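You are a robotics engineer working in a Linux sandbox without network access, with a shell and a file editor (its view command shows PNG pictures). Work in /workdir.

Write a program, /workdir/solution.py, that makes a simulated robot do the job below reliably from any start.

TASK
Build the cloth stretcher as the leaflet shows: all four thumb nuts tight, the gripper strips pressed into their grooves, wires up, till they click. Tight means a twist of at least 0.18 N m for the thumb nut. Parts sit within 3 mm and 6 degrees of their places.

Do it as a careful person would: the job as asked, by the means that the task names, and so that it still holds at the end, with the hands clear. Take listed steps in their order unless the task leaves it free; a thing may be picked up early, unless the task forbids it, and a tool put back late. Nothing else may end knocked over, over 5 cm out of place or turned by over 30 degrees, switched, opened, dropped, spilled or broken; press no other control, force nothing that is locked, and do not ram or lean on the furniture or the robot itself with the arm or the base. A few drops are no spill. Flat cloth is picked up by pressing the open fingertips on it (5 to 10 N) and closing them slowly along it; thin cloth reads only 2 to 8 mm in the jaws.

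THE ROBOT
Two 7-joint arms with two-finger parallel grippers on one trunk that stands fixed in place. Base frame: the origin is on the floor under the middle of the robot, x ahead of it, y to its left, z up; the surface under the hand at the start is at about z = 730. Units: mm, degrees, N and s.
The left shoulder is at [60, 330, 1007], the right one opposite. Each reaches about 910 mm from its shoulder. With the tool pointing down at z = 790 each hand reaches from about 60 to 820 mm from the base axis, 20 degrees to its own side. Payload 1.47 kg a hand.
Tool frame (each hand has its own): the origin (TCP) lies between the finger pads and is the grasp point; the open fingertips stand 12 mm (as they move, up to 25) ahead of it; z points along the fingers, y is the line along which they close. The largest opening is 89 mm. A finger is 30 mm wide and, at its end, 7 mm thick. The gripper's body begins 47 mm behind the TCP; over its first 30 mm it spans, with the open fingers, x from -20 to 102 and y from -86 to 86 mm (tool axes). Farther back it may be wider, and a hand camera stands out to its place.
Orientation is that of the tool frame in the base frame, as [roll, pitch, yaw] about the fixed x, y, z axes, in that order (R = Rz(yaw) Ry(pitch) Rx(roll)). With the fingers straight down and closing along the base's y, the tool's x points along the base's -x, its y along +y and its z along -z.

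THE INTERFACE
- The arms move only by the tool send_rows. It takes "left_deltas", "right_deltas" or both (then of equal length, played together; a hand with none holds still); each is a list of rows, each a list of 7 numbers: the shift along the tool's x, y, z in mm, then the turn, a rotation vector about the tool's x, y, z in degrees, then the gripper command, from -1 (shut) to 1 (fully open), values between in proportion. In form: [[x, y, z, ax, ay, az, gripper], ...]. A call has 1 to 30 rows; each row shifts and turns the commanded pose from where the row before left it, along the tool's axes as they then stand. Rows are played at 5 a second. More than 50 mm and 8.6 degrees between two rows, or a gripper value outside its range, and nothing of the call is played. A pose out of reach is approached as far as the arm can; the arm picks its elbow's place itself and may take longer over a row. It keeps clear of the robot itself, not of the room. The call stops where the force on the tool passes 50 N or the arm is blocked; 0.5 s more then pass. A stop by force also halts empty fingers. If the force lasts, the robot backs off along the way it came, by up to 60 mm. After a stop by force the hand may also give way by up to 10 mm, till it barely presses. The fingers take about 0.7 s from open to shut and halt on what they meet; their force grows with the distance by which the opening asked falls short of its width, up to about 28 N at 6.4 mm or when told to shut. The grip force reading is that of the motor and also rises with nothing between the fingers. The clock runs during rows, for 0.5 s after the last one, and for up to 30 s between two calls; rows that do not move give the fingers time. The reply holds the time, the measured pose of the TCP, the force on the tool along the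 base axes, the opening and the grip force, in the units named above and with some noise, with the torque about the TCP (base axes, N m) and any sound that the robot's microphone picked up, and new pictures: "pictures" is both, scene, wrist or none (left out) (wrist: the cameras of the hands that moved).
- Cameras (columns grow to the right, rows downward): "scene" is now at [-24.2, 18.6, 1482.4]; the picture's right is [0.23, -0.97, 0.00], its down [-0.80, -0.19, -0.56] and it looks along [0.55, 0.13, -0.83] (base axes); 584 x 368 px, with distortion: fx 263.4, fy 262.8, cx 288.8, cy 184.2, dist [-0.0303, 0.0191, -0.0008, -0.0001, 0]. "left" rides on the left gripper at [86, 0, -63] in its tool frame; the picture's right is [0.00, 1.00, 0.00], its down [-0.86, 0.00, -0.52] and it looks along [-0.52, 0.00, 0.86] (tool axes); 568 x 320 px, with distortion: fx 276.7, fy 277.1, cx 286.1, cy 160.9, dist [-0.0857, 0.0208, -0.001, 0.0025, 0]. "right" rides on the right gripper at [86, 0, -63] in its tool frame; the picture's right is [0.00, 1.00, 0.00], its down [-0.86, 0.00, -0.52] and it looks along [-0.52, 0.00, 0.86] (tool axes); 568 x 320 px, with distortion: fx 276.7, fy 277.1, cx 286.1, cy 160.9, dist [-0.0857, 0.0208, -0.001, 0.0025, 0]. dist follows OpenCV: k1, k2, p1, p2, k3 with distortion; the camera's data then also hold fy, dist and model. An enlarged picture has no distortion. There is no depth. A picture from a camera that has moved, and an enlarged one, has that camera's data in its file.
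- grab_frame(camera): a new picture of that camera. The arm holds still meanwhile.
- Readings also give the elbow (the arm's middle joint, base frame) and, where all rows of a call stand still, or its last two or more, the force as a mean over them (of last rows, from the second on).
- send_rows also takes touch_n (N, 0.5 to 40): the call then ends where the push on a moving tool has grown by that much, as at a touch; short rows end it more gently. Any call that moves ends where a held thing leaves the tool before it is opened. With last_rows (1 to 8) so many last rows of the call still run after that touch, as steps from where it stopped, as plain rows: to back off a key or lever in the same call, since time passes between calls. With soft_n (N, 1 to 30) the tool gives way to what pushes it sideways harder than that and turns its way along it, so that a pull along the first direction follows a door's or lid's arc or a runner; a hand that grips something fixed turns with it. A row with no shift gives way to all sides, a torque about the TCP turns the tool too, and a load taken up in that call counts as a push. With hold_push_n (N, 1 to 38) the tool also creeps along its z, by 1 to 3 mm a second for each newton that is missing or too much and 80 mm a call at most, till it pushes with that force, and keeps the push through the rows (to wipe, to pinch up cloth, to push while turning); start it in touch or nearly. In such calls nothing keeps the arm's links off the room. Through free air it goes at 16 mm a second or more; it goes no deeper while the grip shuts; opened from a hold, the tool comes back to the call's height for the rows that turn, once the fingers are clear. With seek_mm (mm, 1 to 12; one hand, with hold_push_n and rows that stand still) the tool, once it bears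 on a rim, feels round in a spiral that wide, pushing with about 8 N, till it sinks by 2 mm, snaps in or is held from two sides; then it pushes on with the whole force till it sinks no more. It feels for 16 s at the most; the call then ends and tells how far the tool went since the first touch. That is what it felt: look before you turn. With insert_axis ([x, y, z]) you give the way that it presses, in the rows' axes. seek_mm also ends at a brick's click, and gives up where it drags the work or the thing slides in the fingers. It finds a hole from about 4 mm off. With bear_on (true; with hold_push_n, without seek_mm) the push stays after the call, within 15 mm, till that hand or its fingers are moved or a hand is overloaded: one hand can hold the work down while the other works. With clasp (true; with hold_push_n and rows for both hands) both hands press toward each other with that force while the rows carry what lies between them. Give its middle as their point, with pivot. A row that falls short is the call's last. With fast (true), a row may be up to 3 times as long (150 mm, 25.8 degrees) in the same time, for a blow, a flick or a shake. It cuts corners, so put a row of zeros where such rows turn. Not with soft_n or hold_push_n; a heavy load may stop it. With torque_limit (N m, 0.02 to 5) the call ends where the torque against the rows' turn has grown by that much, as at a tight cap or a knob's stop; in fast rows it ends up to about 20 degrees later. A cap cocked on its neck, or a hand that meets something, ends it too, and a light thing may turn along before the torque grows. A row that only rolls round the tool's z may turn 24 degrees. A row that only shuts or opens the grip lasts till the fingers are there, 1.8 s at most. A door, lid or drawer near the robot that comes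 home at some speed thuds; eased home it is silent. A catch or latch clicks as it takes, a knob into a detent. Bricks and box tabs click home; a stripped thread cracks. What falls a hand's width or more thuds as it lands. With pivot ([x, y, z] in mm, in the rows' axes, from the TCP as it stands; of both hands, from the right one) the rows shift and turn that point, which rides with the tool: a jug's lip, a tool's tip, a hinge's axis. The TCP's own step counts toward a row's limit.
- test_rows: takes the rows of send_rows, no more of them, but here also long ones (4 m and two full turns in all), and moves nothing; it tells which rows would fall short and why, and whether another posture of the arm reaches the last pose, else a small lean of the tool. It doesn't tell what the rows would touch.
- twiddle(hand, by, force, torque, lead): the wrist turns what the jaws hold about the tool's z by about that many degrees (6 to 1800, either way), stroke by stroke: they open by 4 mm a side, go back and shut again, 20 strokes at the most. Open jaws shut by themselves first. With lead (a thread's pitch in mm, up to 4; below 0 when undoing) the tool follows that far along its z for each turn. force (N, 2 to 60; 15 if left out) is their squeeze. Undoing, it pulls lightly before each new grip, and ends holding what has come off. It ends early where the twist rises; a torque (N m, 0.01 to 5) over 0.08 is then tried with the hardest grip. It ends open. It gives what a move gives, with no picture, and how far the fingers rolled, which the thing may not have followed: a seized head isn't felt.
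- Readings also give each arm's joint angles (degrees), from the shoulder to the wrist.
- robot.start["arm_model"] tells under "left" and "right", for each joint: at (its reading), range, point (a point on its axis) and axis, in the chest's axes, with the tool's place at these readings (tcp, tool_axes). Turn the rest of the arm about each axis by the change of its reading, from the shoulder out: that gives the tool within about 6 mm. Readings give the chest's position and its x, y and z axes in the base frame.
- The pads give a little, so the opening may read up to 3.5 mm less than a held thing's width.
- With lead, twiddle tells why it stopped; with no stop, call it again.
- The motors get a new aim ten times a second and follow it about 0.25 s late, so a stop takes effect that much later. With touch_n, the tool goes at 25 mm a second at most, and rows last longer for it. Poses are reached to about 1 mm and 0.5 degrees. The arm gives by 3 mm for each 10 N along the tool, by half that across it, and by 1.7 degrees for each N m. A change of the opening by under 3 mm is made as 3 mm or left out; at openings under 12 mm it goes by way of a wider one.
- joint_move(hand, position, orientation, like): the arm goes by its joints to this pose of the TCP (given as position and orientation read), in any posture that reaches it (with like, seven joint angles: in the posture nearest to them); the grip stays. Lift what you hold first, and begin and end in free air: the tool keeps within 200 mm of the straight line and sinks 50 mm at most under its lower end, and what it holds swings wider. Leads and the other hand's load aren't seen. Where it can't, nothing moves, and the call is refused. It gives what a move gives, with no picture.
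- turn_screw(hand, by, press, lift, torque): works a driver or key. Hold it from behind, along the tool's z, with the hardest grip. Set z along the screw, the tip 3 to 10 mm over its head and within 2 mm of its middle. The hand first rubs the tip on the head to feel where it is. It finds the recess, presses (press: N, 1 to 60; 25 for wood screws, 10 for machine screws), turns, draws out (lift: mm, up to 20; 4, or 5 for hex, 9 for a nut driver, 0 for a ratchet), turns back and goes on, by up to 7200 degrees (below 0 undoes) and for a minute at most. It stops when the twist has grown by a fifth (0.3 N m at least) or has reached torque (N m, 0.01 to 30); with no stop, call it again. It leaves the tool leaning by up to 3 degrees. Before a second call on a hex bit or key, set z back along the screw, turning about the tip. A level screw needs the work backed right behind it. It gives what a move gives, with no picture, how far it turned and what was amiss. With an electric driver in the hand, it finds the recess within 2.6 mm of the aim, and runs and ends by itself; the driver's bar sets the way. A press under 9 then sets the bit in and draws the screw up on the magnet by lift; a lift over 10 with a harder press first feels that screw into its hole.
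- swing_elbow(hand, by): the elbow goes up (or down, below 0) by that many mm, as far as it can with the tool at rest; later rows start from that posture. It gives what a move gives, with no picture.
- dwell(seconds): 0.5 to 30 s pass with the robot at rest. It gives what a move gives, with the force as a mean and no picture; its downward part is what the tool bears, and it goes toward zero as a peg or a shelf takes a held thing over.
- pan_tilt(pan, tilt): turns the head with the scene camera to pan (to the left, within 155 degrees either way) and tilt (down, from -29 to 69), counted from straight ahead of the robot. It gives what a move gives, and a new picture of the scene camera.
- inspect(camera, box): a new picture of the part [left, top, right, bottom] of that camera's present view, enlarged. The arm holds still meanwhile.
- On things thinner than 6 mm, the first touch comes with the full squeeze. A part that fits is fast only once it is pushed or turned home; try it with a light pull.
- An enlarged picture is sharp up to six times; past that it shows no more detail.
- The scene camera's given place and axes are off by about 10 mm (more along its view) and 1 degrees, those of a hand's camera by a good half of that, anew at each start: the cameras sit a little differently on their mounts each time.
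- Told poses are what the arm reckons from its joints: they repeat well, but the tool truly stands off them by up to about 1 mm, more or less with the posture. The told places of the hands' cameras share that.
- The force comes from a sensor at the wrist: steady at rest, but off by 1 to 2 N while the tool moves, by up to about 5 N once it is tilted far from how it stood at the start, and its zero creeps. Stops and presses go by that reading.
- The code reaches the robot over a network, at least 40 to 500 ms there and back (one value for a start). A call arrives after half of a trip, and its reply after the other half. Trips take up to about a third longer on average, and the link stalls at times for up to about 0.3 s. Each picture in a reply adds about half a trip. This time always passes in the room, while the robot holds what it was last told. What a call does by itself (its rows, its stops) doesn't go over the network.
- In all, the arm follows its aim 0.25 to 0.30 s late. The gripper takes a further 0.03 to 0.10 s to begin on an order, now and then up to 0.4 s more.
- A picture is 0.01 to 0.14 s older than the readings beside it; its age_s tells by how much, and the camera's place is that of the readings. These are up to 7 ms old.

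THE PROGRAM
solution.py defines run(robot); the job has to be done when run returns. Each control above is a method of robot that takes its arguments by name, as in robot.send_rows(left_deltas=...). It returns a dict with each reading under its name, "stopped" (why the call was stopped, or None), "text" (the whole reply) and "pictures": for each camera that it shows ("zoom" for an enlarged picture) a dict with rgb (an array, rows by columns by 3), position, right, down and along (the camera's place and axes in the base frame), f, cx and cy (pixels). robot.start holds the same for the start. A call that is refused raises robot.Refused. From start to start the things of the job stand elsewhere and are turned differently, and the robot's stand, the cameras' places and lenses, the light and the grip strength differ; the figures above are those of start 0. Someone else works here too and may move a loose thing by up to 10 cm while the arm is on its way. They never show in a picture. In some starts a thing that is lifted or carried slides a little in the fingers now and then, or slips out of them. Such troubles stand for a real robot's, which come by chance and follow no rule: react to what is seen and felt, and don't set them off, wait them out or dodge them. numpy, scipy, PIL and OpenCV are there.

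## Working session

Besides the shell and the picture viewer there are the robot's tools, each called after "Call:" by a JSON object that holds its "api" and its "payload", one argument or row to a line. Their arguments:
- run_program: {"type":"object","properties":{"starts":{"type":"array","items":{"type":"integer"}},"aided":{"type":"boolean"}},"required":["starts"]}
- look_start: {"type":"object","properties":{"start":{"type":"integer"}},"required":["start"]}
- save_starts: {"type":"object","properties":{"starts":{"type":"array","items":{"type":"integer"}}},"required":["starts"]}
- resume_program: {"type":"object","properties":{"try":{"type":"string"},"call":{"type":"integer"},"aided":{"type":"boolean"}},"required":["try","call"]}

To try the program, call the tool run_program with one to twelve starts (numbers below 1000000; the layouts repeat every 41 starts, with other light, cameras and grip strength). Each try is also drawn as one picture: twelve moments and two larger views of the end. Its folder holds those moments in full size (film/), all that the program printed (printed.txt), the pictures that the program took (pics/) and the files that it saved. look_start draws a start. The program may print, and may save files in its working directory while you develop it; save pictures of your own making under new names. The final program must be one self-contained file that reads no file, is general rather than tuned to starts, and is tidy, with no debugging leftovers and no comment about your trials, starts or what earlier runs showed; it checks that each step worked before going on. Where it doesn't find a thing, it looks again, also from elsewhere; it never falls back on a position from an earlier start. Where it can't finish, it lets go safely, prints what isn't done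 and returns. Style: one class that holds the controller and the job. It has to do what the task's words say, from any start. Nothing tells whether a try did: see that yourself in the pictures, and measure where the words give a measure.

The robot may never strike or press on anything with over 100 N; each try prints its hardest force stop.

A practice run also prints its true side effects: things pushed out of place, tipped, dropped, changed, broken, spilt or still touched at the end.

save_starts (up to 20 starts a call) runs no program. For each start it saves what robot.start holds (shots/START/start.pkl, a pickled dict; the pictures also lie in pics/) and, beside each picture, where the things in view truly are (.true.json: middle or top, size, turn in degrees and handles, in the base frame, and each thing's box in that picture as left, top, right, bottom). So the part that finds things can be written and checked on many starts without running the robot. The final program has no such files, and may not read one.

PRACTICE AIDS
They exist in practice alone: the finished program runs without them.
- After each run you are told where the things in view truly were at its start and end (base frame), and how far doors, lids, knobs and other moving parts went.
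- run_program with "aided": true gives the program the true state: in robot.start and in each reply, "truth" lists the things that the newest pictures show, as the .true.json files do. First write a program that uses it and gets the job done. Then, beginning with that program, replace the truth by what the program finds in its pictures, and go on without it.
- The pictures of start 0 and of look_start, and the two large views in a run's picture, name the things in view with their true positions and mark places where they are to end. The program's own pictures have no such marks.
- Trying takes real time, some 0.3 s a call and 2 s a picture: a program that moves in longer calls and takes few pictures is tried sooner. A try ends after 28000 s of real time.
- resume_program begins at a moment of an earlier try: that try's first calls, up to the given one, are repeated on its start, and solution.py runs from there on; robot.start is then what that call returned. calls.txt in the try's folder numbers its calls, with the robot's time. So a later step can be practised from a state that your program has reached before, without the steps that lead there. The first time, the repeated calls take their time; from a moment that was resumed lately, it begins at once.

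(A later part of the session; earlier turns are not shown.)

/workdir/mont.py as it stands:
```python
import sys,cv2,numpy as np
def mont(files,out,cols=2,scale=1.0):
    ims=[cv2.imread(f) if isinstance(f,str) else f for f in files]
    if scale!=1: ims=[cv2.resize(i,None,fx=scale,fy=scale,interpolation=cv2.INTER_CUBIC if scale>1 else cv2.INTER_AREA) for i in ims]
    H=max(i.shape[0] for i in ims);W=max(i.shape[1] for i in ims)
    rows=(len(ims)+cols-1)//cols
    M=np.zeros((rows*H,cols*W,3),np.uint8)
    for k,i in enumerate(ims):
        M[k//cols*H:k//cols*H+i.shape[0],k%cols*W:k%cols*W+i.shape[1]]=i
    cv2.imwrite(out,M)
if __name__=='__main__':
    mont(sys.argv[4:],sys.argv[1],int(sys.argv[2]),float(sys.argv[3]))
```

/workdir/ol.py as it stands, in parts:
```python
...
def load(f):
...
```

```bash
cd /workdir && cat src/30_find.py | sed -n 260,547p
```

```text
                    near = self.showing(views, self.pose_of(part)[:3, 3], part.shape.size[0] / 2)
                    result = self.fit(near, [part], [(part, (.5, .5, 2 if kind == 'nut' else .5, .2, .2, .2))], (2.5, 1.6, 1))[0]
                    self.note('seated?', kind, result, self.tint(near, part))
                    if result.share > .7 and self.tint(near, part) > .5:
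                        self.parts.append(part)

    def take_stock(self, wide, views):
        """Finds the leaflet, clutter and all loose parts in pictures from the head, and checks the doubtful ones from near by."""
        remembered = [part for part in self.loose() if part.examined and self.noted(self.mirages, part.kind, part.pose) < 2]
        for part in remembered:
            part.sure = False
        self.parts = [part for part in self.parts if part is self.base or part.carrier]
        self.fixtures = [Record(pose=self.mat.pose, boxes=np.r_[self.mat.shape.solid, CHEEK_STANDS])]
        self.fixtures += filter(None, [self.find_leaflet(wide)])
        self.find_seated(views)
        region = self.mat.pose[:2, 3] + (80, -50), (300, 630)
        self.find_parts(views, self.unseen(), *region, remembered)
        self.fixtures += self.find_clutter(views)
        for _ in range(2):
            doubtful = [part for part in self.loose() if not part.examined and self.doubt(part) > 0]
            self.verify(doubtful)
            self.find_parts(views, self.unseen() if doubtful else (), *region)
        self.verify([part for part in self.loose() if not part.examined and self.doubt(part) > 0])
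        self.sweep()

    def wires(self, views, part, roll):
        """The share of one long face of a strip that shows the wires' pitch, or None if no view shows that face."""
        def ripple(pitch):
            power = sum(cv2.blur(light * wave(2 * np.pi * face[..., 0] / pitch), (40, 1)) ** 2 for wave in (np.sin, np.cos))
            return np.sqrt(cv2.blur(power, (1, 10)) + 1e-8)

        pose, shares = part.pose @ shift(*part.shape.middle) @ turn(x=roll), []
        face = np.dstack(np.meshgrid(np.arange(-69, 69, .3), np.arange(-7.2, 7.2, .3), 8))
        for view in views:
            camera = self.camera_of(view)
            if unit(camera[:3, 3] - pose[:3, 3]) @ pose[:3, 2] > .2:
                pixels = project(view.picture, apply(inverse(camera) @ pose, face))
                light = np.log(sample(view.picture['rgb'][..., 1].astype(np.float32), pixels) + 10)
                light, shown = light - cv2.blur(light, (8, 1)), within(view.picture, pixels)
                if shown.mean() > .25:
                    contrast = 2 * ripple(WIRE_PITCH) / (ripple(.7 * WIRE_PITCH) + ripple(1.66 * WIRE_PITCH))
                    shares.append(ramp(contrast, 1.3, 2.2)[shown].mean())
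        return float(np.mean(shares)) if shares else None

    def level(self, part):
        """Lays a nearly level part flat if it cannot be leaning on the mat's edge; tells whether it did."""
        middle, axis = apply(part.pose, part.shape.middle), abs(part.pose[2, :3]).argmax()
        up = part.pose[:3, axis] * np.sign(part.pose[2, axis])
        clear = gap(placed((part.pose, part.shape.bulk)), placed((self.mat.pose, self.mat.shape.solid))) > 1
        if angle_between(up, UP) > 14 or not (clear or self.ground(middle) > self.table) or (part.kind == 'nut' and axis != 2):
            return False
        pose = shift(*middle) @ swing(up, UP) @ shift(*-middle) @ part.pose
        drop = lowest(pose, part.shape.bulk) - self.ground(middle)
        if abs(drop) < 5:
            part.pose = shift(z=-drop) @ pose
        return abs(drop) < 5

    def identify(self, views, kind, spot):
        """The part at a spot, in the rest pose that fits the views best."""
        if kind == 'nut':
            spot = spot._replace(pose=frame(self.mat.pose[:3, :3], spot.pose[:3, 3]))
            poses = [(0, 0), (0, 180), *itertools.product(range(0, 360, 90), (28, 55)), *itertools.product(range(0, 360, 30), [90])]
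        else:
            poses = [(0, roll) for roll in ((0, 30, -30, 90) if kind == 'strip' else (0, 30, -30, 90, -90, 180))]
        part = self.best_try(views, kind, [(spot._replace(pose=spot.pose @ turn(z=yaw)), roll) for yaw, roll in poses])
        for _ in range(3 * spot.aloft):
            further = self.best_try(views, kind, [(spot._replace(pose=aloft_spot(part).pose), roll) for roll in (0, 180, 25, -25, 90, -90)])
            if further.rank <= part.rank:
                break
            part = further
        return part

    def best_try(self, views, kind, guesses):
        return max((self.try_pose(views, kind, *guess) for guess in guesses), key=rank_of)

    def by_edges(self, views, kind, spot, roll, sigma):
        """A close guess for try_pose, from a search that goes by edges alone."""
        part = self.rested(kind, spot, roll)
        self.search(views, part, spot.pose[:3, :3], sigma, colour_weight=0)
        return aloft_spot(part), 0, True

    def look_harder(self, views, rough, part):
        """Tries spots all round a rough pose and all that the views suggest, then small changes of the best; returns the best fit."""
        kind, spot = rough.kind, level_spot(rough)
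        if kind == 'nut':
            further = [(Spot(shift(x, y) @ spot), roll) for x in (-12, 0, 12) for y in (-12, 0, 12) for roll in (0, 180)]
        else:
            further = [(Spot(spot @ shift(x, y) @ turn(z=yaw)), 0)
                       for x in (-55, -28, 0, 28, 55) for y in (-9, 0, 9) for yaw in (-13, -6, 0, 6, 13)]
        lead = self.best_try(views, kind, further)
        spots = [Spot(level_spot(lead)), aloft_spot(rough)]
        for finder in self.sightings, self.triangulate:
            spots += finder(views, kind, spot[:2, 3], [rough.shape.size[0] / 2 + 50] * 2, 2)
        lying = [self.by_edges(views, kind, Spot(start @ shift(0, y)), roll, (min(11, rough.shape.size[0] / 6), 5, .3, .05, .05, 3))
                 for start in (spot, level_spot(lead)) for y in (0, -10, 10) for roll in (0, 90)]
        part = max(part, lead, self.best_try(views, kind, lying), *[self.identify(views, kind, spot) for spot in spots], key=rank_of)
        part = max(part, self.identify(views, kind, aloft_spot(part)), key=rank_of)
        steps = np.random.default_rng(0).normal(0, (3, 2.5, 2, 14, 14 if kind == 'nut' else 2.5, 2), (60, 6))
        for step, roll in zip(steps, itertools.cycle((0, 0, 0, 180))):
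            near = Spot(aloft_spot(part).pose @ shift(*step[:3]) @ turn(*step[3:]), aloft=True)
            guess = self.by_edges(views, kind, near, roll, (3, 2, 2, 5, 5 if kind == 'nut' else 2, 2))
            part = max(part, self.try_pose(views, kind, *guess), key=rank_of)
        return part

    def pin_down(self, views, rough):
        """The part at or about a rough pose, on the ground or on other things."""
        kind = rough.kind
        part = self.identify(views, kind, Spot(level_spot(rough)))
        if part.fit.share < .8 or part.tint < .6 or (kind == 'strip' and part.wired < .93):
            part = self.look_harder(views, rough, part)
        part.fit = self.fit(views, [part], [(part, (2, 2, 2, 4, 4, 2)), *self.stations(views)], (1.5, 1, .7, .7))[0]
        leaning, extent = part.pose, corners(part)
        if self.level(part):
            flat = self.fit(views, [part], [(part, (2, 2, .7, .05, .05, 2)), *self.stations(views)], (1.5, 1, .7, .7))[0]
            if flat.share < part.fit.share - .12 and abs(corners(part) - extent).max() > 3:
                part.pose = leaning
        return part

    def teeter(self, part):
        """How far a bar with nothing to lean on is from lying flat on the ground."""
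        points = corners(part)
        grounds = [self.ground(point) for point in (*points, *apply(part.pose, part.shape.filling[:25]))]
        props = [(self.pose_of(other), other.shape.bulk) for other in self.parts] + [(f.pose, f.boxes) for f in self.fixtures[1:]]
        leans = np.ptp(grounds) > 0 or gap(placed((part.pose, part.shape.bulk)), placed((self.mat.pose, CHEEK_STANDS), *props), 5) < 4
        return 0 if leans or part.kind == 'nut' else np.sort(points[:, 2])[3] - grounds[0]

    def try_pose(self, views, kind, spot, roll, flat=False):
        """A part fitted from this spot and roll, with its rank among such tries.

        A strip's wires tell its upper side. A nut's collar shows only faintly, so a fit with the collar up counts for more.
        """
        part = self.candidates(views, kind, [spot], [roll], flat)[0]
        ground = [(shift(z=self.table), boxes((-2000, 2000, -2000, 2000, -100, 0))), (self.mat.pose, self.mat.shape.solid)]
        ground += [(self.pose_of(other), other.shape.solid) for other in self.built()]
        body = placed((part.pose, part.shape.solid if kind == 'nut' else part.shape.bulk))
        sunk, afloat = -gap(body, placed(*ground)), gap(body, self.obstacles())
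        unsupported = max(ramp(afloat, 4, 10), ramp(self.teeter(part), 2.5, 6))
        plausible = (1 - .5 * ramp(sunk, 2.5, 12)) * (1 - .25 * unsupported) * ramp(part.fit.count, -50, 110)
        part.rank, part.score = (part.fit.share + part.likeness / 2) * ramp(part.tint, .2, .5) * plausible, part.score * plausible
        if kind == 'nut':
            part.rank -= COLLAR_BIAS * part.pose[2, 2]
        if kind == 'strip':
            upper, left, lower, right = (self.wires(views, part, face) for face in (0, 90, 180, 270))
            if (lower or 0) > WIRY or (upper is not None and upper < WIRY):
                part.pose = part.pose @ shift(z=part.shape.size[2]) @ turn(x=180)
            part.wired = max(upper or 0, lower or 0)
            sideways = max(left or 0, right or 0) > max(part.wired, WIRY)
            part.rank += .4 * ramp(part.wired, .35, .9) - .2 - .3 * sideways - .1 * (part.pose[2, 2] < -.5)
        return part

    def calibrate(self):
        """Finds the base, then corrects the mounts of all three cameras on it."""
        for pan in (0, 35, -35):
            self.call('pan_tilt', pan=pan, tilt=52)
            wide = self.snap('scene')
            spots = self.sightings([wide], 'base', (550, 0), (450, 750), 1)
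            if spots and spots[0].match > .5:
                break
        else:
            raise Trouble('the base is not in sight')
        if pan:
            self.call('pan_tilt', pan=heading(spots[0].pose[:3, 3]), tilt=52)
            self.snap('scene')
        base = self.base = self.new_part('base', shift(z=2) @ spots[0].pose)
        base.sure, self.parts = True, [base]
        close, options = [self.zoom_on('scene', corners(base), 30)], []
        for yaw in wrap(heading(base.pose[:3, 0]) + np.array([0, 90]), 180):
            base.pose = shift(*base.pose[:3, 3]) @ turn(z=yaw)
            options.append((self.lock_on(close, Record(pose=np.eye(4))), yaw))
        base.pose = shift(*base.pose[:3, 3]) @ turn(z=max(options)[1])
        views = []
        for hand in HANDS:
            self.colours(self.snap(hand))
            for twist, tilt in ((-130, 31), (-45, 0), (45, 31), (130, 0)):
                middle = base.pose[:3, 3]
                toward = (turn(z=heading(middle - self.shoulder[hand]) + twist * SIDE[hand]) @ turn(y=tilt))[:3, 2]
                self.travel(hand, self.viewpoint(hand, middle, 380, self.about(toward), twist * SIDE[hand]).pose)
                views.append(self.zoom_on(hand, corners(base), 40))
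                self.lock_on(views[-1:], views[-1].station)
            self.park(hand)
        free = [(base, (30, 30, 3, .2, .2, 5)), *[(self.mount[hand], (6, 6, 9, .6, .6, .6)) for hand in HANDS]]
        if self.fit(views, [base], free + self.stations(views, but_last=False), (2, 1.5, 1, .7, .7))[0].share < .75:
            raise Trouble('the cameras do not agree on the base')
        base.pose = shift(*base.pose[:3, 3]) @ turn(z=heading(base.pose[:3, 0]))
        self.table = base.pose[2, 3] - 8
        views, error = self.scene_views(), (self.mount['scene'], (10, 10, 15, 1, 1, 1))
        self.lock_on(views, self.mount['scene'])
        self.fit(views, [base], [error], (2, 1.3))
        self.find_mat(views)
        self.fit(views, [base, self.mat], [error, (self.mat, (5, 5, .2, .02, .02, 1))], (3, 2.5, 2, 1.5, 1))
        self.take_stock(self.snap('scene'), views)

    def find_mat(self, views):
        cells = np.dstack(np.meshgrid(np.arange(-300, 300, 3.), np.arange(-600, 600, 3.))) + self.base.pose[:2, 3]
        blue = cv2.morphologyEx(np.uint8(self.overhead(views, 'blue', cells, 8) > .5), cv2.MORPH_OPEN, np.ones((5, 5)))
        if blue.sum() < 3000:
            raise Trouble('the mat is not in sight')
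        middle, size, angle = cv2.minAreaRect(np.float32(cells[blue > 0]))
        self.mat = self.new_part('mat', shift(*middle, self.table) @ turn(z=wrap(angle + 90 * (size[0] > size[1]), 180)))
        self.search(views, self.mat, np.eye(3), (4, 4, .1, .01, .01, .4))

    def survey(self):
        """Looks over the whole table anew, with the arms out of the way."""
        for hand in HANDS:
            self.park(hand)
        views = self.scene_views()
        self.locate_base(views, [(self.base, (3, 3, .3, .02, .02, 1))])
        self.take_stock(self.snap('scene'), views)

    def built(self):
        return [part for part in self.parts if part is self.base or part.carrier == 'base']

    def locate_base(self, views, frames, without=None):
        """Fits the base with all that is on it; if it has been moved, looks for it further afield."""
        base, before, options = self.base, self.base.pose, []
        for sigma in (0, 4, 8):
            base.pose = before
            for spot in self.sightings(views, 'base', before[:2, 3], (260, 260), 1) if sigma == 8 else ():
                yaw = wrap(heading(spot.pose[:3, 0]) - heading(before[:3, 0]), 90)
                base.pose = shift(*(spot.pose - before)[:2, 3]) @ before @ turn(z=yaw)
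            if sigma:
                self.search(views, base, np.eye(3), (sigma, sigma, .3, .02, .02, sigma / 3))
            results = self.fit(views, [part for part in self.built() if part is not without], frames, (4, 2.5, 1.5, 1))
            overall = sum(result.share * result.count for result in results) / max(1, sum(result.count for result in results))
            options.append((max(overall, results[0].share - .1), sigma, base.pose))
            if options[-1][0] > .7:
                return
        share, _, base.pose = max(options)
        if share < .5:
            base.pose = before
            raise Trouble('the base does not show where it was')

    def unseen(self):
        """The kinds of which not all parts are accounted for."""
        return [kind for kind in SEARCH_ORDER if sum(part.kind == kind for part in self.parts) < len(PLACES[kind])]

    def sweep(self):
        """Looks for missing parts with the hand cameras, from above and aslant: about the stretcher first, then all over the table."""
        last = self.releases[-1][1] if self.releases else self.base.pose[:3, 3]
        middles = [apply(self.mat.pose, (x, y, 0)) for y in (-600, -320, -30, 300, 520) for x in (-110, 170)]
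        middles.sort(key=lambda point: norm(point - last))
        for stage, middle in enumerate([self.base.pose[:3, 3] + 40 * UP] + middles):
            views = []
            for toward in ((0, 0, 1), (0, .7, 1), (-.7, 0, 1), (0, -.7, 1)) if self.unseen() else ():
                stand = self.best_viewpoint(middle, 400, self.about(np.array(toward)), across=self.mat.pose[:3, 1])
                if stand.cost < np.inf:
                    self.park(OTHER[stand.hand])
                    self.travel(stand.hand, stand.pose, optional=True)
                    views += [self.snap(stand.hand)] if views else self.tiles(stand.hand)
            if views:
                if stage == 0:
                    self.locate_base(views, [(self.base, (2, 2, .5, .1, .1, .5)), *self.stations(views)])
                known = len(self.parts)
                self.find_parts(views, self.unseen(), middle[:2], (230, 260))
                self.verify(self.parts[known:])

    def verify(self, parts):
        for part in parts:
            with contextlib.suppress(Trouble):
                self.examine(part)

    def loose(self, kind=None):
        return [part for part in self.parts if part is not self.base and not part.carrier and kind in (None, part.kind)]

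    def examine(self, rough, again=True):
        """Looks closely at a loose part from above and aslant, again if it turns up elsewhere; returns it as it truly lies."""
        kind, middle, along = rough.kind, apply(rough.pose, rough.shape.middle), rough.pose[:3, 0]
        distance, across = (200, None) if kind == 'nut' else (280, along)
        marks, solids = apply(rough.pose, rough.shape.filling[:30]), self.obstacles([rough])
        aims = [(aim, 6 * hidden(marks, middle + distance * aim, solids).mean()) for aim in apply(turn(z=heading(along)), SIGHT_LINES)]
        above = self.best_viewpoint(middle, distance, [(aim, cost + angle_between(aim, UP) / 12) for aim, cost in aims], across=across)
        parallax = [norm(aim - above.aim if kind == 'nut' else np.cross(aim - above.aim, along)) for aim, _ in aims]
        aims = [(aim, cost + 4 * ramp(step, .65, 0)) for (aim, cost), step in zip(aims, parallax)]
        hand, views = above.hand, []
        self.park(OTHER[hand])
        self.grip[hand] = 1.
        for stand in above, self.viewpoint(hand, middle, distance, aims, across=across):
            self.travel(hand, stand.pose)
            views.append(self.zoom_on(hand, corners(rough), 20 if (again and rough.score > .8) or kind == 'nut' else 60))
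        self.parts = [part for part in self.parts if part is not rough]
        part = self.pin_down(views, rough)
        enough = (1.48 if kind == 'nut' else 1.38) - .08 * self.vain_searches
        if part.fit.share + part.rank / 2 < enough or not self.on_table(apply(part.pose, [part.shape.middle])):
            self.mirages.append((kind, middle))
            raise Trouble(f'no {kind} lies where one was seen')
        part.sure = part.examined = True
        self.parts.append(part)
        return self.examine(part, False) if again and norm(apply(part.pose, part.shape.middle) - middle) > 15 else part
```

```bash
cd /workdir && python mont.py /tmp/a.png 3 1 runs/044_start259/ov/{1841_feel_0,1853_id_0,1853_id_1,2020_id_0,2020_id_1,2034_feel_0,2043_id_0,2043_id_1,2016_stock_2}.jpg; cat runs/044_start259/res.txt | cut -c1-1800 | head -20
```

```text
1.00 0.00 0.00 0.10 0.00 0.00 0.00 0.00 0.10 -0.10 -0.10 0.02 0.01 0.00
3.00 0.00 0.10 -0.30 0.00 0.06 0.08 -0.10 0.30 -0.10 -0.20 0.01 0.05 0.01
4.00 0.00 -0.10 0.00 0.70 -0.00 0.00 0.00 0.40 0.40 -0.40 -0.06 0.07 -0.01
6.00 0.00 0.20 -0.10 0.00 0.08 0.06 0.00 0.00 0.40 0.30 -0.05 0.01 -0.01
11.00 1.00 0.15 -0.36 -1.66 0.29 0.20 -0.15 0.00 -0.10 0.10 0.01 0.01 0.00
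13.00 1.00 0.31 0.57 0.11 -0.05 0.04 0.15 0.30 0.20 0.80 0.04 0.06 -0.02
15.00 1.00 0.19 0.16 0.13 0.10 0.10 -0.07 -0.20 -0.30 -0.70 -0.02 -0.05 0.02
17.00 1.00 0.42 0.20 0.47 -0.04 -0.28 0.12 -0.40 0.50 -0.70 -0.05 -0.05 -0.02
19.00 1.00 -0.08 -0.12 0.20 -0.02 0.14 0.10 0.30 -0.10 0.50 -0.01 0.04 0.02
20.00 0.00 -0.10 0.00 -0.10 -0.00 0.00 -0.00 0.20 -0.30 0.10 0.04 0.02 -0.01
22.00 0.00 -0.20 -0.20 0.10 0.08 -0.06 -0.00 0.10 -0.40 0.10 0.05 0.01 0.00
24.00 1.00 -0.40 0.02 -0.43 -0.31 -0.11 -0.03 0.00 0.50 0.40 -0.07 0.02 -0.02
26.00 1.00 -0.23 0.08 -1.37 -0.21 0.05 0.06 -0.30 0.20 -0.10 -0.05 -0.03 -0.02
28.00 1.00 -0.01 0.07 1.27 0.07 -0.10 -0.06 0.20 0.00 0.60 -0.01 0.06 -0.01
30.00 1.00 -0.66 0.28 -0.53 -0.01 -0.18 0.01 -0.40 -0.30 0.30 0.10 -0.03 0.03
32.00 1.00 0.12 0.62 -0.60 -0.02 -0.14 0.00 0.30 0.10 -1.00 -0.05 -0.05 0.02
33.00 0.00 0.10 -0.30 0.30 -0.00 -0.00 -0.00 0.10 0.10 0.10 -0.01 0.02 0.00
35.00 0.00 -0.20 0.20 0.30 0.00 0.00 0.00 0.30 0.20 -0.30 -0.03 0.05 0.00
45.00 1.00 0.41 1.38 0.96 -0.07 0.05 -0.24 0.00 0.20 0.80 -0.08 0.06 -0.05
47.00 1.00 0.15 0.03 0.76 0.38 -0.20 -0.00 0.50 0.00 -0.50 0.08 0.01 0.05
```

View /tmp/a.png

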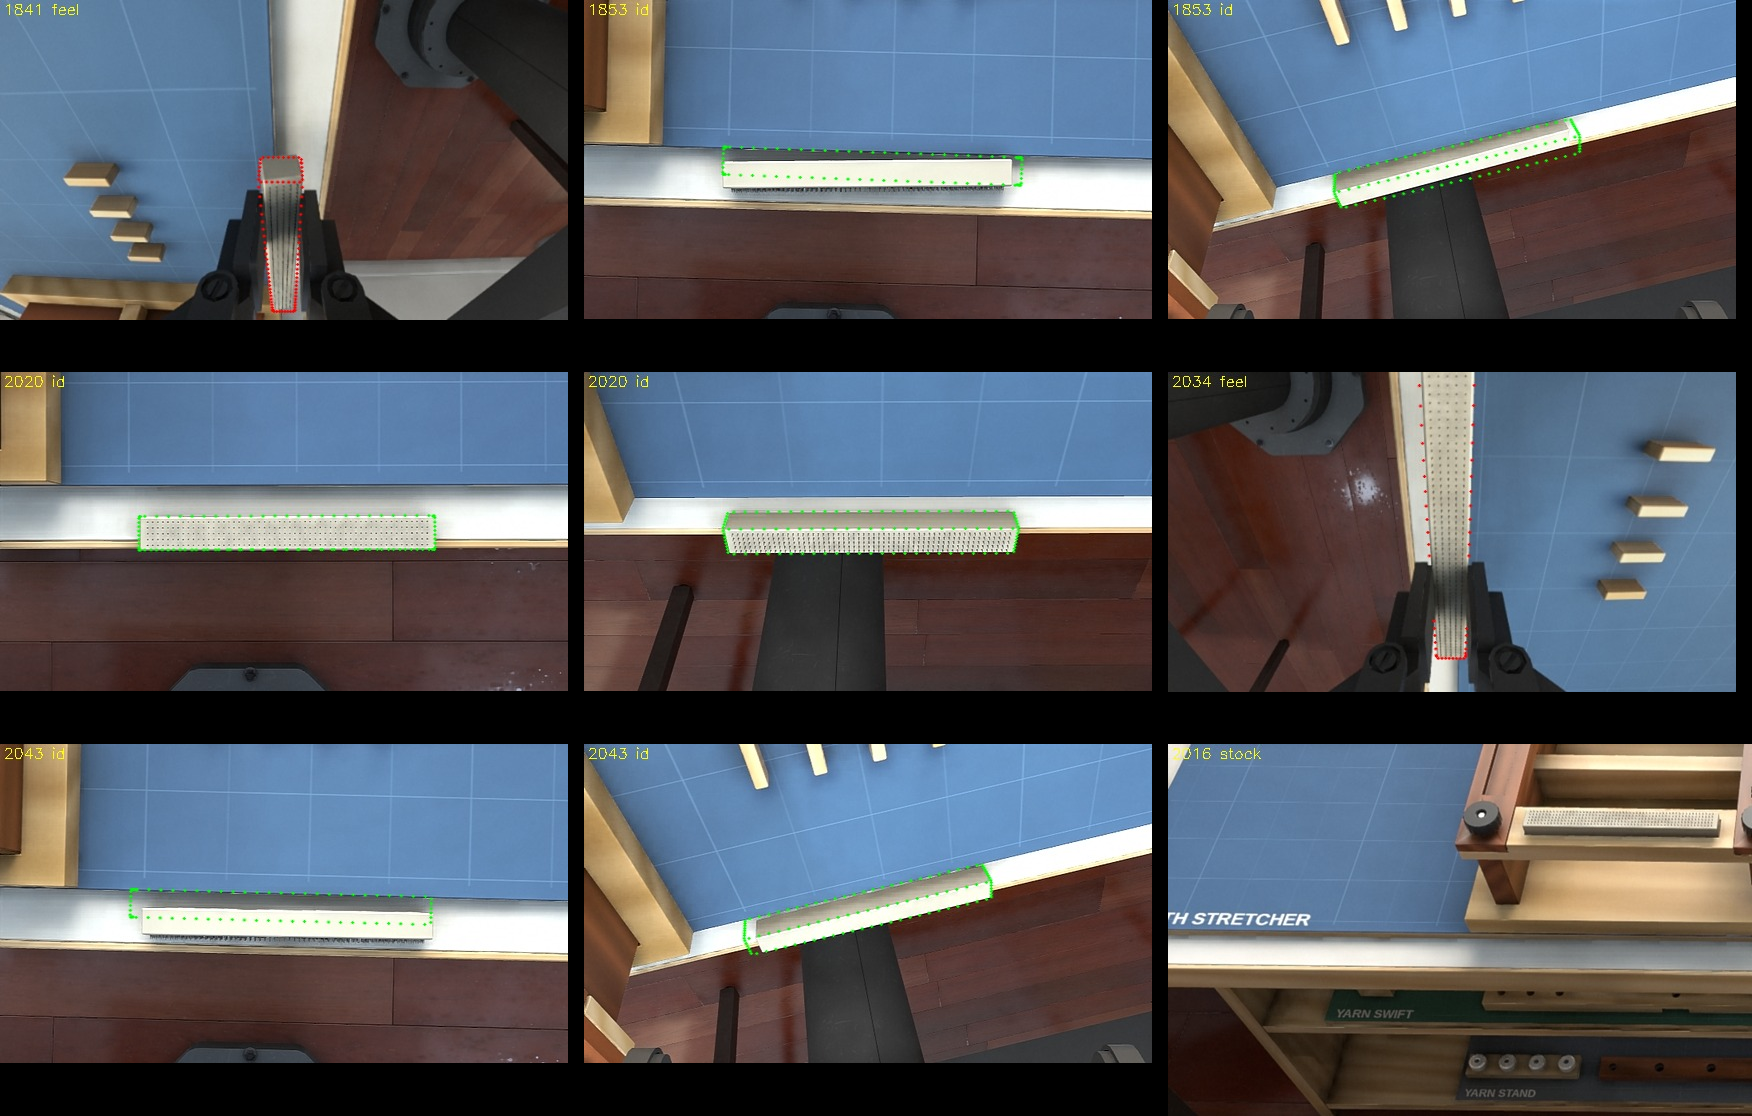

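```bash
cd /workdir && cat ol.py; ls runs/044_start259/st | head -20; ls runs/044_start259/pics | head -60 | tr '\n' ' '; ls shots | wc -l; ls shots | tr '\n' ' '; python - <<'E'
import json,glob
f=glob.glob('/workdir/shots/0/**/*scene*.true.json',recursive=True)
print(f)
d=json.load(open(f[0]))
print([ (t if isinstance(t,str) else t.get('name')) for t in (d if isinstance(d,list) else d.get('things',d))])
E
```

```text
"""offline helpers for st/*.pkl"""
import sys,glob,pickle
sys.path.insert(0,'/workdir')
from devjob import *
class R: Refused=Exception
def load(f):
    d=f.rsplit('/st/',1)[0]
    st,V,_=pickle.load(open(f,'rb'))
    fs=sorted(glob.glob(d+'/st/*stock.pkl'))
    r=R();r.start=pickle.load(open(fs[0],'rb'))[2] if fs else pickle.load(open('/workdir/shots/0/start.pkl','rb'))
    j=StretcherJob(r);vars(j).update(st);j.note=lambda*a:print(*[fmt(x) for x in a])
    for p in j.parts+[j.mat]: p.shape=SHAPES[p.kind]
    for x in j.fixtures:
        if x.boxes.shape==LEAFLET.shape and np.allclose(x.boxes,LEAFLET): x.boxes=LEAFLET
    for v in V:
        if not hasattr(v,'limbs'): v.limbs=[]
    return j,V
def crop(j,v,parts,point,half=14,size=420):
    cam=j.camera_of(v);c=project(v.picture,apply(inverse(cam),point[None]))[0]
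    sc=v.picture['f']/apply(inverse(cam),point)[2];k=size/(2*half*sc)
    M=np.array([[k,0,size/2-k*c[0]],[0,k,size/2-k*c[1]]])
    im=cv2.warpAffine(np.ascontiguousarray(v.picture['rgb'][...,::-1]),M,(size,size),flags=cv2.INTER_CUBIC)
    im=(255*(im/255.)**.7).astype(np.uint8)
    for p in parts:
        P,_,cam=j.visible(v,p,j.bystanders(parts))
        for u in project(v.picture,apply(inverse(cam),P)):
            u=M@np.r_[u,1];cv2.circle(im,tuple(int(a) for a in u*16),24,(0,0,255) if p.carrier in HANDS else(0,255,0),-1,cv2.LINE_AA,4)
    return im
def sheet(ims,cols,out):
    while len(ims)%cols: ims.append(0*ims[0])
    cv2.imwrite(out,np.vstack([np.hstack(ims[i:i+cols]) for i in range(0,len(ims),cols)]))
def settool(j,h,T):
    j.reading[h+'_position']=T[:3,3].tolist();j.reading[h+'_orientation']=Rotation.from_matrix(T[:3,:3]).as_euler('xyz',degrees=True).tolist()
0044_stock.pkl
0048_id.pkl
0065_base.pkl
0065_sweep.pkl
0069_id.pkl
0085_sweep.pkl
0098_sweep.pkl
0109_sweep.pkl
0121_sweep.pkl
0134_sweep.pkl
0139_id.pkl
0139_room.pkl
0143_aside.pkl
0143_id.pkl
0150_feel.pkl
0152_feel.pkl
0154_feel.pkl
0163_aside.pkl
0163_id.pkl
0171_feel.pkl
000_left.json 000_left.png 000_right.json 000_right.png 000_scene.json 000_scene.png 009_scene.json 009_scene.png 010_scene.json 010_scene.png 011_zoom.json 011_zoom.png 012_left.json 012_left.png 015_zoom.json 015_zoom.png 017_zoom.json 017_zoom.png 020_zoom.json 020_zoom.png 022_zoom.json 022_zoom.png 028_right.json 028_right.png 031_zoom.json 031_zoom.png 033_zoom.json 033_zoom.png 036_zoom.json 036_zoom.png 038_zoom.json 038_zoom.png 044_zoom.json 044_zoom.png 045_zoom.json 045_zoom.png 047_zoom.json 047_zoom.png 048_zoom.json 048_zoom.png 049_zoom.json 049_zoom.png 050_zoom.json 050_zoom.png 051_zoom.json 051_zoom.png 052_zoom.json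 052_zoom.png 053_scene.json 053_scene.png 056_zoom.json 056_zoom.png 058_zoom.json 058_zoom.png 066_zoom.json 066_zoom.png 067_zoom.json 067_zoom.png 068_zoom.json 068_zoom.png 90
0 1 10 100 101 11 12 13 14 15 16 17 18 19 2 20 21 22 23 24 25 26 27 28 29 3 4 41 4100 4101 4102 4103 4104 4105 4106 4107 4108 4109 4110 4111 4112 4113 4114 4115 4116 4117 4118 4119 42 43 44 45 46 47 48 49 5 50 51 52 53 54 55 56 57 58 59 6 60 7 8 82 83 84 85 86 87 88 89 9 90 91 92 93 94 95 96 97 98 99 ['/workdir/shots/0/pics/000_scene.true.json']
['side cheek', 'side cheek', 'brace', 'cross rail', 'cross rail', 'side rail', 'side rail', 'thumb nut', 'thumb nut', 'thumb nut', 'thumb nut', 'gripper strip', 'gripper strip', 'gripper strip', 'gripper strip', 'stretcher base']
```

```bash
cd /workdir && cat src/20_see.py; cat devjob.py
```

```text
    # ------------------------------------------------------------ taking pictures

    def snap(self, camera, box=None, station=None):
        """A view: a picture with the poses of the hands. Views from one stand share a station."""
        if box is None:
            picture = self.call('grab_frame', camera=camera)['pictures'][camera]
        else:
            picture = self.call('inspect', camera=camera, box=[int(round(edge)) for edge in box])['pictures']['zoom']
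        tools = {hand: self.tool(hand) for hand in HANDS}
        stand = told_camera(picture)
        if camera in HANDS:
            self.told_mount.setdefault(camera, inverse(tools[camera]) @ stand)
            stand = tools[camera] = stand @ inverse(self.told_mount[camera])
        else:
            self.scene_pose = stand
        limbs = [pair for hand in HANDS if hand != camera for pair in self.limbs(hand)]
        return Record(picture=picture, camera=camera, stand=stand, tools=tools, limbs=limbs, cache={},
                      widths={hand: self.width(hand) for hand in HANDS}, station=station or Record(pose=np.eye(4), kind='error'))

    def limbs(self, hand):
        """The forearm and the upper arm, as they may hide things."""
        elbow = self.elbow(hand, None)
        links = limb(apply(self.tool(hand), (0, 0, -WRIST_BACK)), elbow), limb(elbow, self.shoulder[hand])
        return [(where, spans + [[-25], [25]]) for where, spans in links]

    def lens(self, camera):
        """A camera's pose on its hand, as told and then corrected."""
        return self.told_mount[camera] @ self.mount[camera].pose

    def camera_of(self, view, steady=False):
        """The camera's pose; steady leaves out the arm's error, which a held part shares."""
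        return view.stand @ (np.eye(4) if steady else view.station.pose) @ self.lens(view.camera)

    def zoom_on(self, camera, points, margin=8., station=None):
        """An enlarged view of the place of these points, or None if they are out of sight."""
        lens = self.robot.start['pictures'][camera]
        height, width = lens['rgb'].shape[:2]
        pose = (self.tool(camera) if camera in HANDS else self.scene_pose) @ self.lens(camera)
        local = apply(inverse(pose), np.reshape(points, (-1, 3)))
        pixels = project(lens, local)
        seen = within(lens, pixels, -60)
        if not within(lens, pixels).any():
            return None
        room = margin * lens['f'] / local[seen, 2].min()
        low, high = np.maximum(pixels[seen].min(0) - room, 0), np.minimum(pixels[seen].max(0) + room, (width, height))
        size = np.array([width, height]) * min(1, max(1 / SHARPEST_ZOOM, *(high - low) / (width, height)))
        corner = np.clip((low + high - size) / 2, 0, (width, height) - size)
        return self.snap(camera, np.r_[corner, corner + size], station)

    def tiles(self, camera):
        """The camera's whole view as four enlarged pictures."""
        height, width = self.robot.start['pictures'][camera]['rgb'].shape[:2]
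        station = Record(pose=np.eye(4), kind='error')
        return [self.snap(camera, np.array([x, y, x + .53, y + .53]) * (width, height, width, height), station)
                for x in (0, .47) for y in (0, .47)]

    @staticmethod
    def about(toward):
        """Directions to look from, each with a cost for straying from this one."""
        return [(aim, angle_between(aim, toward) / 12) for aim in (unit(toward), *SIGHT_LINES)]

    def viewpoint(self, hand, target, distance, aims, twist=None, across=None, beside=()):
        """The best pose from which the hand's camera sees the target, from one of the aims (direction, cost)."""
        mount, now = self.lens(hand), self.polar(hand, self.tool(hand))
        bearing = heading(target - self.shoulder[hand])
        options = []
        for (aim, cost), roll in itertools.product(aims, range(-150, 151, 15)):
            axes = swing(-UP, -aim) @ turn(z=bearing + roll - 90) @ FINGERS_DOWN
            pose = frame(axes[:3, :3], target + distance * aim) @ inverse(mount)
            polar = self.polar(hand, pose)
            cost += self.strain(hand, pose) + ((lean / 34) ** 4 if (lean := norm(polar[3:5])) < 52 else np.inf)
            cost += abs(polar[5] - now[5]) / 150 if twist is None else abs(polar[5] - twist) / 20
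            if across is not None:
                cost += 3 * (1 - (axes[:3, 0] @ across) ** 2)
            options.append((cost, len(options), pose, aim))
        room = self.obstacles(extra=beside or self.whole_arm(OTHER[hand], self.rest_pose(OTHER[hand]), 10))
        for cost, _, pose, aim in sorted(options):
            if cost < np.inf and self.clearance(hand, pose, room) > 25:
                return Record(pose=pose, cost=cost, hand=hand, aim=aim)
        return Record(pose=None, cost=np.inf, hand=hand, aim=UP)

    def best_viewpoint(self, *wishes, **options):
        return min((self.viewpoint(hand, *wishes, **options) for hand in HANDS), key=lambda stand: stand.cost)

    # ------------------------------------------------------------ fitting models to pictures

    def visible(self, view, part, others):
        """The part's edge points and tangents that show in the view, in the robot's frame."""
        pose = self.pose_of(part, view.tools)
        camera = self.camera_of(view, part.carrier == view.camera)
        points, tangents = outline(part.shape, apply(inverse(pose), camera[:3, 3]))
        points, tangents = apply(pose, points), tangents @ pose[:3, :3].T
        solids = [(self.pose_of(other, view.tools), other.shape.solid if other is part else other.shape.bulk) for other in others]
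        keep = self.in_sight(view, camera, points, solids) & (abs((unit(points - camera[:3, 3]) * tangents).sum(1)) < .97)
        return points[keep], tangents[keep], camera

    @staticmethod
    def in_sight(view, camera, points, solids):
        """Which points show in the view, past these solids and the arms."""
        keep = within(view.picture, project(view.picture, apply(inverse(camera), points)), 4)
        hands = [(view.tools[hand], gripper_boxes(view.widths[hand])[:8 if hand == view.camera else 13] + [[-1.5, 0, -1], [1.5, 0, 1.5]])
                 for hand in HANDS]
        if keep.any():
            keep[keep] = ~hidden(points[keep], camera[:3, 3], placed(*solids, *hands, *view.limbs))
        return keep

    def bystanders(self, parts):
        """These parts and the known ones near enough to hide them."""
        return parts + [other for other in self.parts if not any(other is part for part in parts) and other.sure
                        and (other.carrier in HANDS or any(apart(self.pose_of(other), self.pose_of(part))[0] < 300 for part in parts))]

    def fit(self, views, parts, free, reaches=(5, 3, 1.8, 1, .7)):
        """Moves the free frames, given as (frame, six sigmas), till the parts' edges lie on those in the views.

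        Returns the share of each part's visible edge points that found an edge, and their number.
        """
        others = self.bystanders(parts)
        slots = {id(thing): 6 * k for k, (thing, _) in enumerate(free)}
        sigma = np.concatenate([np.array(s, float) for _, s in free] + [[]])
        moved = np.concatenate([np.r_[thing.pose[:3, 3], rotation_of(thing.pose)] * (thing.kind == 'error') for thing, _ in free] + [[]])
        for reach in reaches:
            tracks = [self.track(view, part, others, reach, slots) for view in views for part in parts]
            tracks = [track for track in tracks if track]
            step = np.zeros(len(sigma))
            for narrow in (.7, .45, .3):
                normal, pull = np.diag(sigma ** -2.), -moved / sigma ** 2
                for track in tracks:
                    miss = track.offsets - (track.jacobian @ step[track.columns])[:, None]
                    spread = max(narrow * reach * track.scale, .8)
                    likely = np.minimum(track.strengths, .08) ** .7 * np.exp(-.5 * (miss / spread) ** 2)
                    pick = np.arange(len(miss)), likely.argmax(1)
                    track.miss, track.strength = miss[pick], track.strengths[pick]
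                    weight = np.clip(track.strength / .03 - .15, 0, 1) / (1 + (2 * track.miss / spread) ** 2) ** 2
                    weight = weight / (.8 + .3 * track.scale + .3 * spread) ** 2
                    weighted = track.jacobian.T * weight
                    normal[np.ix_(track.columns, track.columns)] += weighted @ track.jacobian
                    pull[track.columns] += weighted @ track.offsets[pick]
                step = np.linalg.solve(normal, pull) if len(sigma) else step
            moved += step
            for thing, _ in free:
                thing.pose = nudged(thing.pose, step[slots[id(thing)]:][:6])
        results = []
        for part in parts:
            hits = np.concatenate([np.clip(t.strength / .015 - .4, 0, 1) * (abs(t.miss) < .7 + .35 * t.scale)
                                   for t in tracks if t.part is part] + [[]])
            results.append(Record(share=hits.sum() / max(len(hits), 1), count=len(hits), evidence=(hits - .4).sum()))
        return results

    def search(self, views, part, axes, sigma, colour_weight=1.5):
        """Tries many steps of a part, of about sigma along and round these axes, and takes the best by edges and colour."""
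        basis = np.kron(np.eye(2), axes) * sigma
        others, reach = self.bystanders([part]), 2 * max(sigma[:3]) + 3
        tracks = [track for view in views if (track := self.track(view, part, others, reach, {id(part): 0}))]
        borders = [self.colour_border(track) for track in tracks]
        chance, best = np.random.default_rng(0), np.zeros((1, 6))
        for spread, blur in ((1, 3), (.4, 1.8), (.2, 1.2), (.1, .8)):
            steps = np.repeat(best, 1200 // len(best), 0)
            steps = np.r_[best, steps + spread * chance.standard_normal(steps.shape)]
            score = -(steps ** 2).sum(1) * (1 + .005 * sum(len(track.strengths) for track in tracks))
            for track, border in zip(tracks, borders):
                width = max(blur * track.scale / track.pitch, 1)
                edges = cv2.GaussianBlur(ramp(track.strengths, .005, .07) ** .7, (0, 1), width, borderType=cv2.BORDER_CONSTANT)
                profile = (np.tanh(2.5 * width * edges) + colour_weight * border).astype(np.float32)
                across = np.float32(track.jacobian @ basis / track.pitch) @ np.float32(steps.T) + (profile.shape[1] - 1) / 2
                down = np.repeat(np.arange(len(profile), dtype=np.float32)[:, None], len(steps), 1)
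                score += cv2.remap(profile, across, down, cv2.INTER_LINEAR).sum(0)
            best = steps[np.argsort(-score)[:30]]
        part.pose = nudged(part.pose, basis @ best[0])
        return score.max() / max(1, sum(len(track.strengths) for track in tracks))

    def colour_border(self, track):
        """How well the part's colour ends at each offset from the points of its silhouette."""
        view, part, count = track.view, track.part, track.strengths.shape[1]
        mask = silhouette(view.picture, track.camera, placed((self.pose_of(part, view.tools), part.shape.solid)))
        before, after = (np.float32(sample(mask, (track.pixels + s * 3 * track.scale * track.normals)[:, None])) for s in (-1, 1))
        line = track.pixels[:, None] + track.pitch * (np.arange(count) - (count - 1) / 2)[:, None] * track.normals[:, None]
        half = int(5 * track.scale / track.pitch) + 1
        colour = sample(self.colours(view)[part.shape.colour], line)
        kernel = np.r_[np.ones(half), 0, -np.ones(half)][None] / half
        return (before - after) * cv2.filter2D(colour, -1, kernel, borderType=cv2.BORDER_REPLICATE)

    def track(self, view, part, others, reach, slots):
        """The picture's edges near a part's edge points, and how those points move with the free frames."""
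        points, tangents, camera = self.visible(view, part, others)
        if len(points) < 3:
            return None
        local = apply(inverse(camera), points)
        pixels = project(view.picture, local)
        slopes = np.stack([project(view.picture, local + .1 * axis) - pixels for axis in camera[:3, :3]], 2) * 10
        normals = unit((slopes @ tangents[..., None])[..., 0])[:, ::-1] * (1, -1)
        gradient = (normals[:, None] @ slopes)[:, 0]
        scale = view.picture['f'] / np.median(local[:, 2])
        offsets, strengths, pitch = edges_near(view, pixels, normals, max(3., 1.3 * reach * scale))
        pose, own = self.pose_of(part, view.tools), part.carrier == view.camera
        chain = [(part, pose, 1), (self.mount[view.camera], camera, -1)]
        if not own:
            chain.append((view.station, view.stand @ view.station.pose, -1))
        if part.carrier == 'base':
            chain.append((self.base, self.base.pose, 1))
        columns, blocks = [], [np.zeros((len(points), 0))]
        for thing, where, sign in chain:
            if id(thing) in slots:
                axes = where[:3, :3] @ thing.pose[:3, :3].T
                columns += range(slots[id(thing)], slots[id(thing)] + 6)
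                blocks += [sign * gradient @ axes, sign * np.radians(np.cross(points - where[:3, 3], gradient) @ axes)]
        return Record(part=part, view=view, camera=camera, pixels=pixels, normals=normals, offsets=offsets, strengths=strengths,
                      scale=scale, pitch=pitch, columns=np.array(columns, int), jacobian=np.concatenate(blocks, axis=1))

    @staticmethod
    def stations(views, sigma=(.4, .4, .4, .05, .05, .05), but_last=True):
        """The arm's small errors at each stand, as free frames; the last stand is the reference."""
        found = list({id(view.station): view.station for view in views}.values())
        return [(station, sigma) for station in (found[:-1] if but_last else found)]

    @staticmethod
    def new_part(kind, pose):
        return Record(kind=kind, shape=SHAPES[kind], pose=pose, carrier=None, sure=False, examined=False, fast=False, place=None, score=1.)

"""Development wrapper: logs, overlays and checkpoints."""
import glob,sys,os,time,pickle,re,traceback
sys.path.insert(0,'/workdir')
import core
from core import *
np.set_printoptions(precision=2,suppress=True,linewidth=190)
def p6(M): return np.r_[M[:3,3],rotation_of(M)]
def fmt(x):
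    if isinstance(x,(float,np.floating)): return '%.2f'%x
    if isinstance(x,np.ndarray) and x.shape==(4,4): return str(p6(x))
    if isinstance(x,Record): return '{'+' '.join(f'{k}={fmt(v)}' for k,v in vars(x).items() if k in('share','count','kind','hand','cost','opening','pose','tint','grasp','tool'))+'}'
    if isinstance(x,(list,tuple)): return '('+' '.join(fmt(v) for v in x)+')'
    return re.sub(r'\s+',' ',str(x))
class Dev(StretcherJob):
    def __init__(s,robot):
        super().__init__(robot);s.n=0;s.t0=time.time();s.pics=0
    def note(s,*a):
        with open('log.txt','a') as f: f.write(f"{s.n} t{s.reading['time_s']:.0f} "+' '.join(fmt(x) for x in a)+'\n')
    def call(s,c,**a):
        s.n+=1;r=super().call(c,**a)
        t=r.get('text','')
        extra=[l for l in t.split('\n') if not re.match(r'(time_s|left_|right_|chest|head pan|picture|left joints|right joints|$)',l)]
        if c not in('grab_frame','inspect','pan_tilt') and (extra or r.get('stopped')):
            s.note('  >',c,{k:v for k,v in a.items() if 'deltas' not in k and k!='orientation'},' | '.join(extra)[:400])
        return r
    def overlay(s,tag,views,parts):
        os.makedirs('ov',exist_ok=True)
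        for k,v in enumerate(views):
            im=np.ascontiguousarray(v.picture['rgb'][...,::-1])
            for p in parts:
                P,_,cam=s.visible(v,p,s.bystanders(parts))
                for u in project(v.picture,apply(inverse(cam),P)): cv2.circle(im,tuple(int(a) for a in u*16),14,(0,0,255) if p.carrier in HANDS else(0,255,0),-1,cv2.LINE_AA,4)
            cv2.putText(im,f'{s.n} {tag}',(3,14),0,.5,(0,255,255),1);cv2.imwrite(f'ov/{s.n:04d}_{tag}_{k}.jpg',im,[cv2.IMWRITE_JPEG_QUALITY,92])
    def keep(s,tag,views):
        os.makedirs('st',exist_ok=True)
        V=[Record(**{k:({} if k=='cache' else x) for k,x in vars(v).items()}) for v in views]
        st={k:v for k,v in vars(s).items() if k not in('robot','lastviews','lastsnap')};st['reading']={k:v for k,v in s.reading.items() if k not in('pictures','truth')}
        pickle.dump((st,V,s.robot.start if tag=='stock' else None),open(f'st/{s.n:04d}_{tag}.pkl','wb'))
    def restore(s,f):
        st=pickle.load(open(f,'rb'))[0];st['reading'].update({k:v for k,v in s.robot.start.items() if k!='pictures'});vars(s).update(st)
        s.robot.start['pictures']=pickle.load(open(sorted(glob.glob('/workdir/runs/*_start%s/st/*stock.pkl'%re.search(r'_start(\d+)',f)[1]))[0],'rb'))[2]['pictures']
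        for p in s.parts+[s.mat]: p.shape=SHAPES[p.kind]
        for x in s.fixtures:
            if x.boxes.shape==LEAFLET.shape and np.allclose(x.boxes,LEAFLET): x.boxes=LEAFLET
    def take_stock(s,wide,views):
        s.keep('stock',[wide]+views);t=time.process_time();super().take_stock(wide,views)
        s.note('stock',time.process_time()-t,*[f"{p.kind[:2]}{np.round(apply(p.pose,p.shape.middle)[:2]).astype(int)}{p.score:.2f}{'e'*p.examined}" for p in s.loose()],len(s.fixtures));s.overlay('stock',views,s.loose())
    def pin_down(s,views,rough):
        s.rough=rough;p=super().pin_down(views,rough);s.note('identify',p,p.fit,'tilt',angle_between(p.pose[:3,2],UP));s.overlay('id',views,[p])
        s.keep('id',views)
        return p
    def take(s,part,plan):
        s.note('take',part.kind,plan.hand,plan.grasp,plan.opening,float(plan.cost),p6(plan.askew)[3:].round());super().take(part,plan);s.note('taken w',s.width(plan.hand))
    def feel(s,hand,view):
        p=s.held[hand];b=p.pose;s.keep('feel',[view]);super().feel(hand,view);s.note('feel',s.fit([view],[p],[],(.5,))[0],'moved',np.r_[(p.pose-b)[:3,3],rotation_of(p.pose@inverse(b))]);s.overlay('feel',[view],[p])
    def locate_base(s,views,frames,without=None):
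        b=s.base.pose;s.keep('base',views);s.lastviews=views
        try: super().locate_base(views,frames,without)
        except Trouble:
            s.overlay('basefail',views,s.built());raise
    def sight(s,hand,part,place):
        b,p=s.base.pose,part.pose;r=super().sight(hand,part,place);V=s.lastviews;del s.lastviews
        s.note('sight',r,'part',np.r_[(part.pose-p)[:3,3],rotation_of(part.pose@inverse(p))],'base',p6(inverse(b)@s.base.pose)[[0,1,5]],'ends',s.ends(part,place),'tilt',*[rotation_of(c.pose@inverse(c.place))[0] for c in s.built() if c.kind=='cheek'],'sh',*[f'{r.share:.2f}' for r in s.fit(V,s.built(),[],(.7,))])
        s.overlay('sight',V,s.built()+[p for p in s.held.values() if p]);return r
    def follow(s,hand,rows,stopped,in_air):
        t=s.aim[hand]
        for r in rows: t=t@shift(*r[:3])@turn(*r[3:6])
        if not stopped:
            with open('res.txt','a') as f: f.write(' '.join('%.2f'%x for x in np.r_[s.n,bool(in_air),(s.tool(hand)-t)[:3,3],rotation_of(s.tool(hand)@inverse(t)),s.load(hand)])+'\n')
        super().follow(hand,rows,stopped,in_air)
    def travel(s,hand,goal,optional=False):
        try: super().travel(hand,goal,optional)
        except Trouble:
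            s.failed=hand,goal;s.keep('travel',[]);raise
        with open('joints.txt','a') as f: f.write(f"{s.n} {hand} {np.array(s.reading[hand+'_joint angles'])} {s.reading[hand+'_elbow'][2]} {s.polar(hand,goal)} {norm(s.elbow(hand,None)-s.elbow(hand,s.tool(hand))):.0f} {np.array(s.wrist_bend(hand,goal))}\n")
    def unwind(s,hand):
        s.note('UNWIND',hand,s.reading[hand+'_joint angles']);super().unwind(hand)
    def watch(s,hand,part,place):
        super().watch(hand,part,place);s.note('watch',s.polar(OTHER[hand],s.tool(OTHER[hand])))
    def put_down(s,hand,pose):
        s.note('put_down',hand,pose);super().put_down(hand,pose)
    def tighten(s,p):
        s.keep('tighten',[]);s.note('TIGHTEN');super().tighten(p)
    def press(s,p):
        s.keep('press',[]);s.note('PRESS');super().press(p)
    def slide_base(s,g):
        s.keep('slide',[]);s.note('SLIDE',(g-s.base.pose)[:2,3]);super().slide_base(g);s.note('slid',s.base.pose)
    def make_room(s):
        s.keep('room',[]);t=time.process_time();super().make_room();s.note('room cpu',time.process_time()-t)
    def move_aside(s,p,good):
        s.keep('aside',[]);s.note('ASIDE',p.kind);r=super().move_aside(p,good);s.note('aside',r);return r
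    def way_down(s,*a):
        t=time.process_time();r=super().way_down(*a);s.note('way_down cpu',time.process_time()-t);return r
    def drag(s,p):
        s.note('DRAG',p.kind);return super().drag(p)
    def sweep(s):
        if s.unseen(): s.note('SWEEP',s.unseen())
        super().sweep()
    def find_parts(s,views,kinds,middle,span,*a):
        hand=views and views[0].camera!='scene'
        if hand: s.args=kinds,middle,span;s.keep('sweep',views)
        n=len(s.parts);t=time.process_time();super().find_parts(views,kinds,middle,span,*a)
        if hand: s.note('swept',middle,time.process_time()-t,*[(p,p.score) for p in s.parts[n:]])
    def close_on(s,hand,goal,width,kind):
        try: super().close_on(hand,goal,width,kind)
        except Trouble: s.note('closed to',s.lastw);raise
    def set_jaws(s,hand,width):
        r=super().set_jaws(hand,width)
        if width==0: s.lastw=s.width(hand)
        return r
    def snap(s,*a,**k):
        v=super().snap(*a,**k);s.lastsnap=v;return v
    def seize(s,part,plan):
        try: super().seize(part,plan)
        except Trouble: s.overlay('seize',[s.lastsnap],[part]);raise
    def roll_over(s,p,good):
        s.note('ROLL');return super().roll_over(p,good)
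    def add(s,kind):
        s.keep('add',[]);s.note('ADD',kind,'cpu',time.process_time(),'real',time.time()-s.t0);super().add(kind)
```

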